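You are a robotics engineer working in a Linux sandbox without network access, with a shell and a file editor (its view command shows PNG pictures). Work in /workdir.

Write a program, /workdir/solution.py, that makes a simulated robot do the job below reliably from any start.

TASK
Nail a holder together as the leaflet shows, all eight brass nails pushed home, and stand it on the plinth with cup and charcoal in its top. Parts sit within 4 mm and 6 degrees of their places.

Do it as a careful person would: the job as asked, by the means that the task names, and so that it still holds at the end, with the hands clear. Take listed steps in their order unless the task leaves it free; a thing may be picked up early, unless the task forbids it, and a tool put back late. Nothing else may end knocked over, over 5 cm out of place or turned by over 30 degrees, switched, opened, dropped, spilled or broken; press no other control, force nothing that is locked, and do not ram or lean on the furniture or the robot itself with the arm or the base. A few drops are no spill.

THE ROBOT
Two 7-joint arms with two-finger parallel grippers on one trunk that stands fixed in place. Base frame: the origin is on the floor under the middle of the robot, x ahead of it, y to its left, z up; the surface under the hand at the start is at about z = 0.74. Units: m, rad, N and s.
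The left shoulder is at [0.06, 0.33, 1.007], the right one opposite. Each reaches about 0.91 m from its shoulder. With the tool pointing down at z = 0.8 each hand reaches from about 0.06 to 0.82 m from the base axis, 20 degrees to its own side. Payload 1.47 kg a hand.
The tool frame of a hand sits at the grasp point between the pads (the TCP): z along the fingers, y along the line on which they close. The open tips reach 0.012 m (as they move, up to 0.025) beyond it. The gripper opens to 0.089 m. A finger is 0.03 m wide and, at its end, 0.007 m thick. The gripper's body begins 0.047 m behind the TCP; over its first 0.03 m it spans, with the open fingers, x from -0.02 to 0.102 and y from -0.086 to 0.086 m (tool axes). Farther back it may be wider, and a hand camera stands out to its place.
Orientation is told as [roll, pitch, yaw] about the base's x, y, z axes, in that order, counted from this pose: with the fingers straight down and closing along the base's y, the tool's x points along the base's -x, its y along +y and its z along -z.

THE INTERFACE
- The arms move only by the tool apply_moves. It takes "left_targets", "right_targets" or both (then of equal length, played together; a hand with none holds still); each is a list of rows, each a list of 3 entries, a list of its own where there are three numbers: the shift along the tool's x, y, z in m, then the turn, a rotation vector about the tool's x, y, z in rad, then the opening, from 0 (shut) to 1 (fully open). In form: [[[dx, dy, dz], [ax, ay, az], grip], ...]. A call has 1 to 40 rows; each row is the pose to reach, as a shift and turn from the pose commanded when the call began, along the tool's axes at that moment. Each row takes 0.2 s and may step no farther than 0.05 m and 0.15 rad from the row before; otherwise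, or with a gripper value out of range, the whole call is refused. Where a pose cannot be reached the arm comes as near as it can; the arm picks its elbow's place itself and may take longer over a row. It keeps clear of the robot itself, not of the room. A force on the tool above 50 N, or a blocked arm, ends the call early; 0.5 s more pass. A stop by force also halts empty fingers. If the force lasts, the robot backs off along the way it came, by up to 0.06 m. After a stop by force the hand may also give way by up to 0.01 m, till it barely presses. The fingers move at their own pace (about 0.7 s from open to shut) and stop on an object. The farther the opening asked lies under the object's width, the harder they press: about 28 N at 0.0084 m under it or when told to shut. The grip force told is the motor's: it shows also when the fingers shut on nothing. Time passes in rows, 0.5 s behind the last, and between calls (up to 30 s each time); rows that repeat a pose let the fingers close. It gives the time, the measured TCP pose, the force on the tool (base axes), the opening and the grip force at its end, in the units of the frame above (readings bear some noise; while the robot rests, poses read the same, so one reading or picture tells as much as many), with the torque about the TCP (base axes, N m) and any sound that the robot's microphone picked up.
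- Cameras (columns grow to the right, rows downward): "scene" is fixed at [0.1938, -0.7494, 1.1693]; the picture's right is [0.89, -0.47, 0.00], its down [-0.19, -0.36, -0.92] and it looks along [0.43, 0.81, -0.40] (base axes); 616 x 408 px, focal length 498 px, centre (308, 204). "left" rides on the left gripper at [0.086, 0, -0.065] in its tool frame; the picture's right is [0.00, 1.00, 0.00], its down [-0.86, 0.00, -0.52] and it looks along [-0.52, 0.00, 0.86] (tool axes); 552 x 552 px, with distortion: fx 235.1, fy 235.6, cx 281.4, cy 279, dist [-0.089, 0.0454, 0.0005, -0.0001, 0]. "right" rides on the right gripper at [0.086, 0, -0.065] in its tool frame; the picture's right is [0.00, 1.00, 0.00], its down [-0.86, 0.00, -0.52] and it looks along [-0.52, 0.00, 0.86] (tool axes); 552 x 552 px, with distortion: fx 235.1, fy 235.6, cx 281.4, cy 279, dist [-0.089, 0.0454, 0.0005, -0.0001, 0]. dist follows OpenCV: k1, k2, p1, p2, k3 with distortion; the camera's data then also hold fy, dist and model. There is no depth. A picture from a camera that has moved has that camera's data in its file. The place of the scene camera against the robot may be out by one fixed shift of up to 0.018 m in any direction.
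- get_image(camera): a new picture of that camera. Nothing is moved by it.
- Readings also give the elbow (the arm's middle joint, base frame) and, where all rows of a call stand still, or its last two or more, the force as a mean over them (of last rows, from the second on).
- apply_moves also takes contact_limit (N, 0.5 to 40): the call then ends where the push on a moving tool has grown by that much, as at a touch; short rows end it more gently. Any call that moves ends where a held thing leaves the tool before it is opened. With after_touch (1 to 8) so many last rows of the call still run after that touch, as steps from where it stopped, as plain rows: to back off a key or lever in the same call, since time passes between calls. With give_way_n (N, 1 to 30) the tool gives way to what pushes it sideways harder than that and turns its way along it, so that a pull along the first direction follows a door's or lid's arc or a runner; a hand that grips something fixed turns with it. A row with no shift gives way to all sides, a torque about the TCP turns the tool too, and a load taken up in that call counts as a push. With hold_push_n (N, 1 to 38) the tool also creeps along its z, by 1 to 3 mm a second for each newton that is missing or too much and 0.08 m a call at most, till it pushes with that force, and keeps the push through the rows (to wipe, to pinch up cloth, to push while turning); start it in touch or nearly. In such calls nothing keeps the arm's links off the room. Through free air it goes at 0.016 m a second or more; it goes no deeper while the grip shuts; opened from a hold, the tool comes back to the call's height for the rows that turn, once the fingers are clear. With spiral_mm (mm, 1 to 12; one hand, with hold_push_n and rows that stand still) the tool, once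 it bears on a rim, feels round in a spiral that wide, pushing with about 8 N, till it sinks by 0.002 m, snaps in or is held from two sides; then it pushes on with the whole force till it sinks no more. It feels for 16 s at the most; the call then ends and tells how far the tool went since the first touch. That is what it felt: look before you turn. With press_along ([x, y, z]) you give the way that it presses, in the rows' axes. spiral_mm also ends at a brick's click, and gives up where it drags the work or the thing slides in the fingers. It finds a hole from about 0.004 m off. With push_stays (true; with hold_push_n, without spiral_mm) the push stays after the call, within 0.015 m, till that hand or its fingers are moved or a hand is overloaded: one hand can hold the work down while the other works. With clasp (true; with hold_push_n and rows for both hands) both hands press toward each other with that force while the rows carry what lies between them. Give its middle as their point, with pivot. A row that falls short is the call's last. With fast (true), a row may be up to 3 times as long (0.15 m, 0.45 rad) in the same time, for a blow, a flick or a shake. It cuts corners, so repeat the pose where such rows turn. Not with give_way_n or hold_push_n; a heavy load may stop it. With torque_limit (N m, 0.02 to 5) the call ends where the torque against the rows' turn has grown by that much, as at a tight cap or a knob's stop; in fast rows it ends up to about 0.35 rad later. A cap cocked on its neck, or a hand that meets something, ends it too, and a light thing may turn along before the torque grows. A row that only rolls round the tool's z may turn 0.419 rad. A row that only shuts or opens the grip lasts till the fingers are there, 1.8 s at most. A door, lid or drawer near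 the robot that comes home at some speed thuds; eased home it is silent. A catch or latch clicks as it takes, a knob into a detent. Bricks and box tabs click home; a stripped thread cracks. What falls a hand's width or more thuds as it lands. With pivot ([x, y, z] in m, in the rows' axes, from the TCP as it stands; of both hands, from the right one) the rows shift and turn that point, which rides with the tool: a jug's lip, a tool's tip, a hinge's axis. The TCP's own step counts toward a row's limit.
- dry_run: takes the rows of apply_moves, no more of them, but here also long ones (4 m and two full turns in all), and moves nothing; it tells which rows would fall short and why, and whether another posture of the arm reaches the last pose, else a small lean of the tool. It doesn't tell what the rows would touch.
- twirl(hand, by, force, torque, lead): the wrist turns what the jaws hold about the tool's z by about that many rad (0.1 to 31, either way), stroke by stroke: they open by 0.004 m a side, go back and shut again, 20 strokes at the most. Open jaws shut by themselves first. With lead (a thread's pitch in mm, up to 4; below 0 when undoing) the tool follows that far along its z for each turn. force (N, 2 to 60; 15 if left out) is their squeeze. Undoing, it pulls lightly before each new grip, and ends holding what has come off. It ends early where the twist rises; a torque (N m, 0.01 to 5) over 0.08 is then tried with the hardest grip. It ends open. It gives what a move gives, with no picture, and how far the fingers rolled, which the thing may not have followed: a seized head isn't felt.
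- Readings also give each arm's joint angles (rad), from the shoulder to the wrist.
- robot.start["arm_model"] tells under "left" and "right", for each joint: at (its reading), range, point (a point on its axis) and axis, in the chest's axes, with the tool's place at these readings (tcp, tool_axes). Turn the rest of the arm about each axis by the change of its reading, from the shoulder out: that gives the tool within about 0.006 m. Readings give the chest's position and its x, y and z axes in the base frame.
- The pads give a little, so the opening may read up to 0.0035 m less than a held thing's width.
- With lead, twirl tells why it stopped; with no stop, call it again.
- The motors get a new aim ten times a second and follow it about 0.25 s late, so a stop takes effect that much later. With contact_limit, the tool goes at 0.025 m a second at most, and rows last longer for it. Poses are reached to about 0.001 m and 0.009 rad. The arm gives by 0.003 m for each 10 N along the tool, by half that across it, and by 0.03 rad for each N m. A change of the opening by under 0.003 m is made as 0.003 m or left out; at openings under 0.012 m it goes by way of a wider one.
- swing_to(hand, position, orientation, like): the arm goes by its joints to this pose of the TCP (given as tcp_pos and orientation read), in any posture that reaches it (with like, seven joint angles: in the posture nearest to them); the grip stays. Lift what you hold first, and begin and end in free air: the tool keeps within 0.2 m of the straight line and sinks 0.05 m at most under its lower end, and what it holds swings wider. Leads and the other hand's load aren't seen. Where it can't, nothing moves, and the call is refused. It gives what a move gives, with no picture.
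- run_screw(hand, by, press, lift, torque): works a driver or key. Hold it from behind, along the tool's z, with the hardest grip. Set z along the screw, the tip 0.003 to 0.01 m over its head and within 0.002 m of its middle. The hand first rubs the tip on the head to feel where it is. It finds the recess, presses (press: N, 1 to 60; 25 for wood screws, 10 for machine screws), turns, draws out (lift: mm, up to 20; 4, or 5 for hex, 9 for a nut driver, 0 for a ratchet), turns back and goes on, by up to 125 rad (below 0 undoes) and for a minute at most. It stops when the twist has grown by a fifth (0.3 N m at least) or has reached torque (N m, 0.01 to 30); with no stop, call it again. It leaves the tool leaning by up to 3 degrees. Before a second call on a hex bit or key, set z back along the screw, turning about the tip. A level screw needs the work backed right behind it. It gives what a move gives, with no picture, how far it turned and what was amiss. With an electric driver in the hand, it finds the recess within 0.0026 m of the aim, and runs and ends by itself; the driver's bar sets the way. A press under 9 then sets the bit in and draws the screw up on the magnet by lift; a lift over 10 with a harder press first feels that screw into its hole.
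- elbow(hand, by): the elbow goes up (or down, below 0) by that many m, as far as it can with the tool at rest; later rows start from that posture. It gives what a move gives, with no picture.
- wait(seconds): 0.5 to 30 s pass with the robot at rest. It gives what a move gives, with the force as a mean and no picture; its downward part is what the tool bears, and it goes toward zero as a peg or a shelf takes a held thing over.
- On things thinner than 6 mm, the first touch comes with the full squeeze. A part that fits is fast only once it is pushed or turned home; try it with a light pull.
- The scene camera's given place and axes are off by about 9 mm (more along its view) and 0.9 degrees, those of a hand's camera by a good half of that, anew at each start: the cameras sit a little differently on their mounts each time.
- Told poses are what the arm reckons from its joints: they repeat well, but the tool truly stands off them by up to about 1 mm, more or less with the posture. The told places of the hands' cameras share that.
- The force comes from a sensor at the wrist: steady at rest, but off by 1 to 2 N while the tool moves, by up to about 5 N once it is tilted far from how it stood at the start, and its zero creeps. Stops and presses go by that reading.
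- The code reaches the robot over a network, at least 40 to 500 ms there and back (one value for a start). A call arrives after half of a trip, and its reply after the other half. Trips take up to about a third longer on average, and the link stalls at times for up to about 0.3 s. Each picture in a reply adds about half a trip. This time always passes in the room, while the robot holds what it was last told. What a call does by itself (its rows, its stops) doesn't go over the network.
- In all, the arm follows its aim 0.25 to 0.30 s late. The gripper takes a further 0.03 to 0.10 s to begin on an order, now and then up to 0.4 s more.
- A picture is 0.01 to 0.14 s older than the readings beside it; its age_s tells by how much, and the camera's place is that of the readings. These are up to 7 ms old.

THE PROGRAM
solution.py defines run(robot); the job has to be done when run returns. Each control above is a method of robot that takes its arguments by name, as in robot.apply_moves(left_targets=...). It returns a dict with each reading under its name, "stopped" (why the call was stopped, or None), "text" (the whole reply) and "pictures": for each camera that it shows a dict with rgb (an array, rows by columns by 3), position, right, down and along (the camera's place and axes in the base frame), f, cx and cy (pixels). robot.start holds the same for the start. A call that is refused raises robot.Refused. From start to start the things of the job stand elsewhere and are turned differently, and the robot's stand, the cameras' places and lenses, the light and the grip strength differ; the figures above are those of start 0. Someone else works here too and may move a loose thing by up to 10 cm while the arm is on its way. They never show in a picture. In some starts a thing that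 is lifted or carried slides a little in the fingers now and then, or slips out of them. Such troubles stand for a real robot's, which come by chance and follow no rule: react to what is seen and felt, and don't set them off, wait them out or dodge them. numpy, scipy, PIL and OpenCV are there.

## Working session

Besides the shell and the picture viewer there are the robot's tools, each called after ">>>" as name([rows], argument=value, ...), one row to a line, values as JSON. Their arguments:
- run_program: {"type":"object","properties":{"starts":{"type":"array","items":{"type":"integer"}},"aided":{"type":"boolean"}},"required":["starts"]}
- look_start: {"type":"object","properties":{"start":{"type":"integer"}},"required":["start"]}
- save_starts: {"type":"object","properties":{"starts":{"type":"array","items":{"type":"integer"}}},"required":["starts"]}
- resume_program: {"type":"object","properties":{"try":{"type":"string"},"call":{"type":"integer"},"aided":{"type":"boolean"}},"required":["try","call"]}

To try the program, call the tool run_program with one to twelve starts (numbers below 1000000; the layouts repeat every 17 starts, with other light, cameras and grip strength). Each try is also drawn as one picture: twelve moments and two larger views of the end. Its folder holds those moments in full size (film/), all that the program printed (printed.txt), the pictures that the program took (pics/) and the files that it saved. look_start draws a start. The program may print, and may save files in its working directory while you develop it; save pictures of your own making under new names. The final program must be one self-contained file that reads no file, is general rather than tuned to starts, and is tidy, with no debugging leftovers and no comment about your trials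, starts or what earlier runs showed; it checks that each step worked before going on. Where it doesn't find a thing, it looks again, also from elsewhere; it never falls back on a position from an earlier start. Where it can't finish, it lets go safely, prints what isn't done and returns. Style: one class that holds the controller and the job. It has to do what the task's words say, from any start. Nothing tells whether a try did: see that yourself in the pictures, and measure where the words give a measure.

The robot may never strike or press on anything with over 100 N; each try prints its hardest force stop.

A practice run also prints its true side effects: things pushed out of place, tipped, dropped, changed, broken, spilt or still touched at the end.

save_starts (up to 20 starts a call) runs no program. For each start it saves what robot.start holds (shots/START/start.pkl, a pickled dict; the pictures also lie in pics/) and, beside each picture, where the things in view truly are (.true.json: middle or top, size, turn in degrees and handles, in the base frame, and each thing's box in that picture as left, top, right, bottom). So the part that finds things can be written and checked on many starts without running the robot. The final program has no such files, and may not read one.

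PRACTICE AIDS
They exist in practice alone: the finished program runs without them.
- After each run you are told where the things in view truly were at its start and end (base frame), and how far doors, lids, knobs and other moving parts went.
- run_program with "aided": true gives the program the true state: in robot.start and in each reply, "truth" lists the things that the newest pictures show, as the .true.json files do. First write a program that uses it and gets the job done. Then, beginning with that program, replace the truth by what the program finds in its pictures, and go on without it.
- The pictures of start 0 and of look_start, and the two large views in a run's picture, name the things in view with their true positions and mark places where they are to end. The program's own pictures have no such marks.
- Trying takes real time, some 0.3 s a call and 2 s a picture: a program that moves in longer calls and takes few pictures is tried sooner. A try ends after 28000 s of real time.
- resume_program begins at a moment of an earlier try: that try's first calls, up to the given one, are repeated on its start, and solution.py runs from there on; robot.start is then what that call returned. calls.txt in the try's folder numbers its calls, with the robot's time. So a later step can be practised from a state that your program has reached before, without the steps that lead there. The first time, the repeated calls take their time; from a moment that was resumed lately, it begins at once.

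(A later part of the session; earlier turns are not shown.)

View /workdir/tmp/m.png

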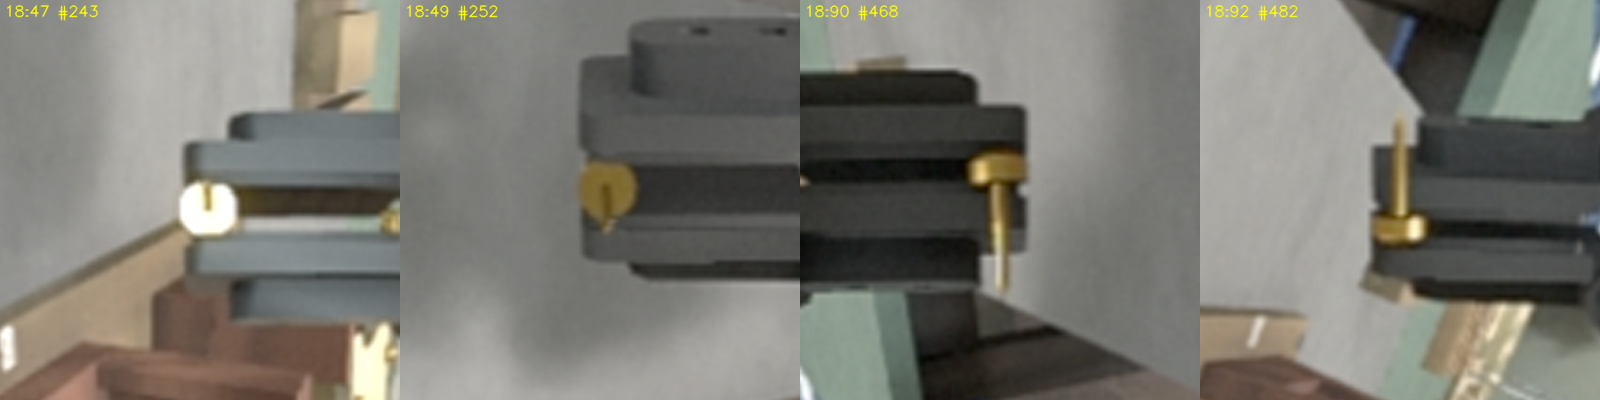

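```bash
cd /workdir && wc -l src/*.py && cat src/a_math.py src/b_shape.py src/c_parts.py
```

```text
   163 src/a_math.py
   143 src/b_shape.py
   139 src/c_parts.py
   222 src/d_view.py
   104 src/e_fallen.py
   119 src/e_nail.py
   138 src/e_ways.py
   371 src/f_job.py
   132 src/g_find.py
   127 src/h_handle.py
   224 src/i_carry.py
   180 src/j_work.py
  2062 total
import contextlib
import functools
import itertools
from types import SimpleNamespace

import cv2
import numpy as np
from scipy.ndimage import distance_transform_edt, map_coordinates
from scipy.optimize import differential_evolution
from scipy.sparse.csgraph import dijkstra
from scipy.spatial import ConvexHull
from scipy.spatial.distance import cdist
from scipy.spatial.transform import Rotation

MM = 0.001
DEG = np.pi / 180
LEFT, RIGHT = "left", "right"
OTHER = {LEFT: RIGHT, RIGHT: LEFT}
SIDE = {LEFT: 1, RIGHT: -1}


# Poses are 4 x 4 matrices.

def shift(x=0.0, y=0.0, z=0.0):
    pose = np.eye(4)
    pose[:3, 3] = x, y, z
    return pose


def at_mm(x=0.0, y=0.0, z=0.0):
    return shift(x * MM, y * MM, z * MM)


def turn(x=0.0, y=0.0, z=0.0):
    pose = np.eye(4)
    pose[:3, :3] = cv2.Rodrigues(np.array([x, y, z], float))[0]
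    return pose


def turn_between(a, b):
    return turn(*unit(np.cross(a, b)) * np.arccos(np.clip(np.dot(a, b), -1, 1)))


def inverse(pose):
    out = np.eye(4)
    out[:3, :3] = pose[:3, :3].T
    out[:3, 3] = -pose[:3, 3] @ pose[:3, :3]
    return out


def rotvec(pose):
    return Rotation.from_matrix(pose[:3, :3]).as_rotvec()


def carry(pose, points):
    return np.asarray(points, float) @ pose[:3, :3].T + pose[:3, 3]


def placed(pose, position):
    out = pose.copy()
    out[:3, 3] = position
    return out


def heading(pose):
    return np.arctan2(pose[1, 0], pose[0, 0])


def norm(v):
    return np.linalg.norm(v, axis=-1)


def unit(v):
    return v / np.maximum(norm(v), 1e-12)[..., None]


def dot(a, b):
    return (a * b).sum(-1)


def wrap(angle):
    return (angle + np.pi) % (2 * np.pi) - np.pi


DOWN, OVER, ON_EDGE = turn(y=np.pi), turn(x=np.pi), turn(x=np.pi / 2)


# Arm kinematics, from the model that the robot tells.

def arm_from(model, chest):
    tool = np.eye(4)
    tool[:3, :3] = Rotation.from_matrix(np.transpose(model["tool_axes"])).as_matrix()
    tool[:3, 3] = model["tcp"]
    return SimpleNamespace(at=np.array(model["at"]), range=np.array(model["range"]), tool=chest @ tool,
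                           point=carry(chest, model["point"]), axis=unit(np.array(model["axis"]) @ chest[:3, :3].T))


def hinge(arm, joint, angles):
    """The motions of one joint turned by each of the angles."""
    out = np.tile(np.eye(4), (len(angles), 1, 1))
    skew = np.cross(np.eye(3), arm.axis[joint])
    out[:, :3, :3] += np.sin(angles)[:, None, None] * skew + (1 - np.cos(angles))[:, None, None] * (skew @ skew)
    out[:, :3, 3] = arm.point[joint] - out[:, :3, :3] @ arm.point[joint]
    return out


def each(motions, point):
    return motions[:, :3, :3] @ point + motions[:, :3, 3]


def forward(arm, postures):
    """Tool poses, elbows and wrists for rows of joint angles."""
    change = np.atleast_2d(postures) - arm.at
    chain = list(itertools.accumulate((hinge(arm, j, change[:, j]) for j in range(7)), np.matmul))
    return chain[6] @ arm.tool, each(chain[2], arm.point[3]), each(chain[3], arm.point[4])


def longest(arm):
    return norm(arm.point[3] - arm.point[0]) + norm(arm.point[4] - arm.point[3])


def overreach(arm, pose):
    """By how much the arm is too short for a pose."""
    wrist, shoulder = carry(inverse(arm.tool), arm.point[4]), carry(inverse(pose), arm.point[0])
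    return np.hypot(norm(shoulder[:2]) - norm(wrist[:2]), shoulder[2] - wrist[2]) - longest(arm)


def angle_about(axis, a, b):
    return np.arctan2(dot(np.cross(a, b), axis), dot(a, b) - dot(a, axis) * dot(b, axis))


def two_hinges(first, second, a, b, branch):
    """Angles about two axes at right angles that take a to b, and whether there are any."""
    along_first, along_second = dot(b, first), dot(a, second)
    rest = dot(b, b) - along_first ** 2 - along_second ** 2
    between = (along_first[:, None] * first + along_second[:, None] * second
               + (branch * np.sqrt(np.maximum(rest, 0)))[:, None] * np.cross(first, second))
    return angle_about(first, between, b), angle_about(second, a, between), rest >= 0


def postures_for(arm, pose, count=180):
    """Rows of joint angles that reach the pose, spread over the arm's self-motion."""
    shoulder, elbow, wrist = arm.point[0], arm.point[3], arm.point[4]
    last = np.linspace(*arm.range[6], count) - arm.at[6]
    six = pose @ inverse(arm.tool) @ hinge(arm, 6, -last)
    upper, fore = shoulder - elbow, wrist - elbow
    cosine = (dot(upper, upper) + dot(fore, fore) - norm(each(six, wrist) - shoulder) ** 2) / (2 * norm(upper) * norm(fore))
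    pick = np.repeat(np.flatnonzero(abs(cosine) < 1), 4)
    if not len(pick):
        return np.zeros((0, 7))
    six, q = six[pick], np.zeros((len(pick), 7))
    bend = angle_about(arm.axis[3], upper, fore)
    q[:, 6], q[:, 3] = last[pick], np.sign(bend) * np.arccos(cosine[pick]) - bend
    q[:, 5], q[:, 4], good = two_hinges(-arm.axis[5], -arm.axis[4], each(hinge(arm, 3, -q[:, 3]), shoulder) - wrist,
                                        each(np.linalg.inv(six), shoulder) - wrist, np.resize([1, 1, -1, -1], len(q)))
    ball = (six @ hinge(arm, 5, -q[:, 5]) @ hinge(arm, 4, -q[:, 4]) @ hinge(arm, 3, -q[:, 3]))[:, :3, :3]
    q[:, 0], q[:, 1], _ = two_hinges(arm.axis[0], arm.axis[1], np.tile(arm.axis[2], (len(q), 1)),
                                     ball @ arm.axis[2], np.resize([1, -1], len(q)))
    rest = (hinge(arm, 1, -q[:, 1]) @ hinge(arm, 0, -q[:, 0]))[:, :3, :3] @ ball
    q[:, 2] = angle_about(arm.axis[2], arm.axis[1], rest @ arm.axis[1])
    middle = arm.range.mean(1)
    q = wrap(q + arm.at - middle) + middle
    return q[good & (q > arm.range[:, 0]).all(1) & (q < arm.range[:, 1]).all(1)]


# Shapes: corners, edges with the normals of their two faces, and convex solids as rows of planes.

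def convex(corners):
    corners = np.array(corners, float) * MM
    hull = ConvexHull(corners)
    edges, faces = [], []
    for i, neighbours in enumerate(hull.neighbors):
        for k, j in enumerate(neighbours):
            if j > i and hull.equations[i, :3] @ hull.equations[j, :3] < 0.96:
                edges.append(np.delete(hull.simplices[i], k))
                faces.append(hull.equations[[i, j], :3])
    return SimpleNamespace(corners=corners, edges=np.array(edges), faces=np.array(faces),
                           solids=[np.unique(hull.equations.round(5), axis=0)])


def box(x, y, z):
    return convex(list(itertools.product(x, y, z)))


def ring(outline, face):
    """The edges of a closed outline that runs anticlockwise round its material; face is 1 on top, -1 below."""
    corners = np.array(outline, float) * MM
    index = np.arange(len(corners))
    outward = unit(np.cross(np.roll(corners, -1, 0) - corners, [0, 0, 1]))
    return SimpleNamespace(corners=corners, edges=np.c_[index, np.roll(index, -1)], solids=[],
                           faces=np.stack([outward, np.tile([0.0, 0.0, face], (len(index), 1))], 1))


def filling(shape):
    """The same body without edges."""
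    return SimpleNamespace(corners=shape.corners, edges=shape.edges[:0], faces=shape.faces[:0], solids=shape.solids)


def union(*shapes):
    first = np.cumsum([0] + [len(s.corners) for s in shapes])
    return SimpleNamespace(corners=np.vstack([s.corners for s in shapes]),
                           edges=np.vstack([s.edges + n for s, n in zip(shapes, first)]),
                           faces=np.vstack([s.faces for s in shapes]), solids=sum((s.solids for s in shapes), []))


def joined(*parts):
    """Parts as one body, without the seams."""
    def bare(part):
        keep = gap_to(part.corners[part.edges].mean(1), union(*[p for p in parts if p is not part]).solids) > 0.6 * MM
        return SimpleNamespace(corners=part.corners, edges=part.edges[keep], faces=part.faces[keep], solids=part.solids)

    return union(*map(bare, parts))


def solids_at(shape, pose):
    back = inverse(pose)
    return [planes @ back for planes in shape.solids]


def moved(shape, pose):
    return SimpleNamespace(corners=carry(pose, shape.corners), edges=shape.edges,
                           faces=shape.faces @ pose[:3, :3].T, solids=solids_at(shape, pose))


def edge_samples(shape, spacing=3 * MM):
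    """Points along the edges, with the edges' directions and faces."""
    start, end = shape.corners[shape.edges[:, 0]], shape.corners[shape.edges[:, 1]]
    counts = np.round(norm(end - start) / spacing).astype(int)
    edge = np.repeat(np.arange(len(counts)), counts)
    part = np.concatenate([(np.arange(n) + 0.7) / (n + 0.4) for n in counts])[:, None]
    return SimpleNamespace(points=start[edge] * (1 - part) + end[edge] * part, along=unit(end - start)[edge],
                           faces=shape.faces[edge], edge=edge, part=part)


def hidden(eye, points, solids):
    """Which points have a solid between themselves and the eye."""
    out = np.zeros(len(points), bool)
    rays = points - eye
    for planes in solids:
        height, rate = planes[:, :3] @ eye + planes[:, 3] + 0.3 * MM, planes[:, :3] @ rays.T
        crossing = -height[:, None] / np.where(abs(rate) < 1e-12, 1e-12, rate)
        out |= np.where(rate <= -1e-12, crossing, 0).max(0) < np.where(rate > -1e-12, crossing, 1).min(0)
    return out


def grown(solids, margin):
    return [planes - [0, 0, 0, margin] for planes in solids]


def gap_to(points, solids):
    """A lower bound of each point's distance from the solids."""
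    columns, out = np.vstack([points.reshape(-1, 3).T, np.ones(points.size // 3)]), np.full(points.size // 3, np.inf)
    for planes in solids:
        out = np.minimum(out, (planes @ columns).max(0))
    return out.reshape(points.shape[:-1])


def tip_reach(width):
    """How far the finger tips stand beyond the TCP at an opening."""
    return np.sqrt(0.055 ** 2 - (width / 2 - 0.0085) ** 2) - 0.0298


def hand_shape(width, margin=0.0):
    """Fingers, knuckles and body of a hand, in its tool frame."""
    half, tip, m = width / 2 / MM, tip_reach(width) / MM, margin / MM
    parts = [convex([(x * a, y * b, z) for x, y, z in ((25 + m, 52 + m, m - 46), (37 + m, 52 + m, -150))
                     for a in (-1, 1) for b in (-1, 1)])]
    for side in (-1, 1):
        parts.append(box((-16 - m, 16 + m), (side * (half - m), side * (half + 7 + m)), (tip - 55, tip + m)))
        parts.append(box((-9 - m, 9 + m), (side * half, side * (half + 14 + m)), (tip - 55, tip - 11 + m)))
        parts.append(convex([(x, side * y, z) for x in (-17 - m, 17 + m) for y, z in (
            (half - m, tip - 42 + m), (half + 19 + m, tip - 42 + m), (half * 0.8 + 52 + m, tip - 64 - half / 3 + m),
            (half * 0.8 + 52 + m, -85), (10, -85))]))
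    return union(*parts)


@functools.lru_cache(None)
def whole_hand(width_mm):
    """A hand with its camera, its cable and the wrist."""
    return union(hand_shape(width_mm * MM), box((-62, -30), (-20, 20), (-123, -77)), box((30, 116), (-22, 22), (-122, -57)),
                 convex([(55 * np.cos(a), 55 * np.sin(a), z) for a in np.arange(8) * np.pi / 4 for z in (-150, -330)]))


def filled(corners):
    """Points all over a convex body."""
    pairs = np.array(list(itertools.combinations(corners, 2)))
    return np.vstack([corners] + [pairs[:, 0] * part + pairs[:, 1] * (1 - part) for part in (0.25, 0.5, 0.75)])


@functools.lru_cache(None)
def hand_probes(width_mm):
    """Points that stand for the hand in its tool frame, and the room that each needs."""
    half, tip = width_mm / 2, tip_reach(width_mm * MM) / MM
    bodies = [(3, [(x * a, 50 * b, z) for x, z in ((20, -47), (23, -77)) for a in (-1, 1) for b in (-1, 0, 1)]),
              (3, [(x * a, y * b, z) for x, y, z in ((27, 49, -95), (37, 42, -150)) for a in (-1, 1) for b in (-1, 1)]),
              (2, list(itertools.product((-56, -35), (-16, 16), (-118, -80.5))))]
    for side in (-1, 1):
        bodies += [(0, [(a * x, side * y, z) for a in (-1, 1) for y in (half, half + 7) for x, z in ((13, tip), (15.5, tip - 4))]),
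                   (0.5, list(itertools.product((-15.5, 15.5), (side * half, side * (half + 7)), (tip - 42, tip - 8)))),
                   (0.5, list(itertools.product((-9, 9), [side * (half + 13)], (tip - 42, tip - 10)))),
                   (3, [(a * x, side * y, z) for a in (-1, 1) for x, y, z in (
                       (16, half + 2, tip - 42), (16, half + 18, tip - 42), (9, half * 0.8 + 51, tip - 59 - half / 2.5))])]
    groups = [(room, filled(np.array(corners, float))) for room, corners in bodies]
    groups += [(24, [(89, 0, -82)]), (14, [(70, 0, -100), (52, 0, -112)]), (54, [(0, 0, z) for z in (-170, -210, -250)])]
    return (np.vstack([points for _, points in groups]) * MM,
            np.concatenate([np.full(len(points), room) for room, points in groups]) * MM)


# The things, in mm. Panels, holder and bays have x toward the wide end, y across the holder and z up as they lie in the jig.

THICK = 7.5
FLARE, RISE = 0.083, 0.062
HOLE_X = 50


def half_width(x):
    return 41.6 + FLARE * x


def half_depth(x):
    return 28.2 + RISE * x


def slab(outline, low, high, fillings):
    top, bottom = ring([(x, y, high) for x, y in outline], 1), ring([(x, y, low) for x, y in outline], -1)
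    faces = np.stack([top.faces[:, 0], np.roll(top.faces[:, 0], 1, 0)], 1)
    sharp = np.flatnonzero(dot(faces[:, 0], faces[:, 1]) < 0.9)
    uprights = SimpleNamespace(corners=np.vstack([top.corners, bottom.corners]), edges=np.c_[sharp, sharp + len(outline)],
                               faces=faces[sharp], solids=[])
    return union(top, bottom, uprights, *[filling(convex([(x, y, z) for x, y in part for z in (low, high)])) for part in fillings])


def panel_shape(end, half, horn, notch, narrow, wide):
    side = [(notch - end, -narrow), (-end, horn - half(-end)), (-end, -half(-end)),
            (end, -half(end)), (end, horn - half(end)), (end - notch, -wide)]
    middle = [(x, s * half(x)) for x in (notch - end, end - notch) for s in (-1, 1)]
    return slab(side + [(x, -y) for x, y in side[::-1]], -THICK / 2, THICK / 2,
                [middle, side[1:5], [(x, -y) for x, y in side[1:5]]])


def jig_shape():
    def wall(x):
        return half_width(x) + 0.7

    parts = [ring([(-106, -149.4, 12), (88, -149.4, 12), (88, 149.4, 12), (-106, 149.4, 12)], 1),
             filling(box((-106, 88), (-149.4, 149.4), (0, 12)))]
    for y0, floor in ((75, 33.7), (-75, 21.4)):
        parts.append(convex([(x, y0 + s * (wall(x) + 10), z) for x in (-88, 88) for s in (-1, 1) for z in (12, floor - RISE * x)]))
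        for s, (e, inner) in itertools.product((-1, 1), ((-1, 27.2), (1, 40.2))):
            def profile(x, thickness):
                low, top = floor - RISE * x, 97.4 + RISE * x
                return (0, low), (thickness, low), (thickness, top), (2.3, top), (0, top - 2.9)

            parts.append(convex([(x, y0 + s * (wall(x) + d), z) for x in (e * 63.6, e * 88) for d, z in profile(x, 10)]))
            parts.append(convex([(e * (80 + d), y0 + s * y, z) for y in (inner, wall(e * 80)) for d, z in profile(e * 84, 8)]))
    parts.append(convex([(x, 75 + s * (33.2 + FLARE * x - d), z - RISE * x) for x in (-48.9, 48.9) for s in (-1, 1)
                         for d, z in ((0, 33.7), (0, 59.9), (2.9, 64.8))]))
    for e in (-1, 1):
        parts.append(convex([(e * x, 75 + s * wall(e * x), 33.7 - RISE * e * 80 + z) for s in (-1, 1)
                             for x, z in ((77, 0), (82.1, 0), (82.1, 13.4), (80, 13.4), (77, 7.6))]))
    return union(*parts)


def plinth_shape():
    half = [(46, -46), (46, -24.4), (39, -15.8), (39, 15.8), (46, 24.4), (46, 46)]
    base = slab(half + [(-x, -y) for x, y in half], 0, 17.5,
                [list(itertools.product(x, y)) for x, y in (((-39, 39), (-46, 46)), ((-46, 46), (24, 46)), ((-46, 46), (-46, -24)))])
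    return union(base, convex([(a * (22 - d), b * (26 - d), z) for a in (-1, 1) for b in (-1, 1)
                               for d, z in ((0, 17.5), (0, 36.8), (2.7, 41.5))]))


def cup_shape():
    def rim(x, y, z):
        half = [(x, 4 - y), (x, y - 4), (x - 4, y), (4 - x, y)]
        return [(a, b, z) for a, b in half] + [(-a, -b, z) for a, b in half]

    top, foot = rim(28.2, 35.5, 40), rim(23.8, 30.4, 0)
    walls = [[(x * k, y * k, z) for x, y, z in (top[i], top[i - 1], foot[i], foot[i - 1]) for k in (0.975, 1)] for i in range(8)]
    return union(ring(top, 1), ring(foot, -1), ring(rim(23.2, 29.6, 0.8), 1),
                 *[filling(convex(wall)) for wall in walls + [foot + rim(23.8, 30.4, 0.8)]],
                 *[box((s * 28.2, s * 42), (-19, 19), (39.3, 40.1)) for s in (-1, 1)])


def circle(radius, count):
    return [(radius * np.cos(a), radius * np.sin(a)) for a in np.arange(count) * 2 * np.pi / count]


def mouths(outline, *poses):
    """The edges of an opening at each pose in the upper face of a part, and likewise in its lower face."""
    edges = ring([(x, y, 0) for x, y in outline], 1)
    edges.faces[:, 0] = edges.faces[:, 1]
    return union(*[moved(edges, side @ pose) for pose in poses for side in (np.eye(4), OVER)])


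KEYHOLE = [(-18.3, 0), (-13.5, 9), (-7, 13.6), (-3, 11), (7.5, 13.5), (15, 11.5), (21, 6.3), (23.4, 0)]
HOLES = np.array([(x, s * (half_width(x) - THICK / 2), THICK / 2) for x in (-HOLE_X, HOLE_X) for s in (-1, 1)]) * MM
FACE_PANEL = union(panel_shape(79, half_width, 6.4, 12.9, 15.5, 26.7), mouths(circle(1.4, 8), *[shift(*hole) for hole in HOLES]),
                   mouths(KEYHOLE + [(x, -y) for x, y in KEYHOLE[-2:0:-1]], at_mm(z=THICK / 2)))
SIDE_PANEL = union(moved(panel_shape(75.7, half_depth, 4.8, 10, 9.7, 17.5), ON_EDGE),
                   mouths(circle(1.4, 8), *[at_mm(x, 0, half_depth(x)) for x in (-HOLE_X, HOLE_X)]))
JIG, PLINTH, CUP = jig_shape(), plinth_shape(), cup_shape()
CHARCOAL = slab(circle(16.7, 16), -8, 8, [circle(16.7, 16)])
NAIL_BLOCK = box((-40, 40), (-75, 75), (0, 13))
SLOTTED_BLOCK = box((-50, 50), (-42, 42), (0, 28))
RACK = box((-43, 43), (-110, 110), (0, 19.5))
STANDS = {"rack": (RACK, "keyhole panel"), "slotted block": (SLOTTED_BLOCK, "side panel")}
LEAFLET = union(convex([(x, y, z) for y in (-211, 211) for x, z in ((0, 1), (148, 265), (151, 264), (3, 0))]),
                filling(convex([(x, y, z) for y in (-200, 200) for x, z in ((3, 0), (149, 262), (153, 262), (195, 0))])))

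# The table top round the jig, which is screwed to it, and what borders on it: the wall and the next bench.
TABLE_TOP = 0.74
TABLE = np.array([(-0.23, -0.52), (0.3, 0.46)])
HANDY = 0.42, -0.08
BORDERS = union(box((295, 400), (-900, 900), (0, 900)), box((-300, 300), (550, 900), (0, 60)), box((-300, 300), (720, 900), (0, 280)))

# Places: the panels in the holder, the holder in the bays and on the plinth, the cup in the holder.
SIDE_PLACES = [shift(y=s * (half_width(0) - THICK / 2) * MM) @ turn(z=s * np.arctan(FLARE)) for s in (-1, 1)]
FACE_PLACE = shift(z=(half_depth(0) + THICK / 2) * MM) @ turn(y=-np.arctan(RISE))
BAY_A, BAY_B = shift(0, 75 * MM, 62 * MM), shift(0, -75 * MM, 62 * MM)
ON_PLINTH = shift(z=96.5 * MM) @ turn(y=-90 * DEG)
CUP_PLACE = turn(y=90 * DEG) @ shift(z=(66 - 39.3) * MM)
SIDES = union(*[moved(SIDE_PANEL, place) for place in SIDE_PLACES])
TROUGH = joined(SIDES, moved(FACE_PANEL, FACE_PLACE))
HOLDER = joined(TROUGH, moved(FACE_PANEL, OVER @ FACE_PLACE))

# How the loose things rest, above the table top.
SIDE_REST = shift(z=40.3 * MM) @ turn(y=-np.arctan(RISE))
FACE_REST = shift(z=23.6 * MM)
CHARCOAL_REST = shift(z=8 * MM)

# The hands.
WIDE_OPEN = 0.0888
LIMB = convex([(x, y, z) for x, y in circle(55, 8) for z in (-35, 360)])
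EYE = np.array([0.086, 0, -0.065])
SIGHT = unit(np.array([-0.3, 0, 1]))
AROUND = np.array([(x, y, 0) for x, y in circle(15 * MM, 6)])

# A nail as balls (x, y, z, radius), with its origin in the middle of the head and z toward the point.
NAIL_LENGTH, HEAD_RADIUS, HEAD_HALF = 20 * MM, 4.5 * MM, 2 * MM
NAIL_POINT = np.array([0, 0, NAIL_LENGTH])
NAIL_BALLS = np.array([(0, 0, z, min(1.05, 0.3 * (20 - z))) for z in np.linspace(2.5, 19, 18)] + [(0, 0, 0.2, 2.1)]
                      + [(x, y, 1.1, 1.5) for x, y in circle(3.15, 14)] + [(x, y, 0.3, 1.9) for x, y in circle(2.1, 7)]) * MM
NAIL = union(convex([(x, y, z) for x, y in circle(4.5, 12) for z in (-1.5, 2)]), box((-1, 1), (-1, 1), (2, 20)))
LYING_NAILS = [turn(z=yaw * DEG) @ turn(y=90 * DEG) @ at_mm(z=-along) for yaw in range(0, 360, 12) for along in (0, 3, 8)]
UPRIGHT_NAILS = [at_mm(x, y, -2.5) for x in (-4, 0, 4) for y in (-4, 0, 4)]
```

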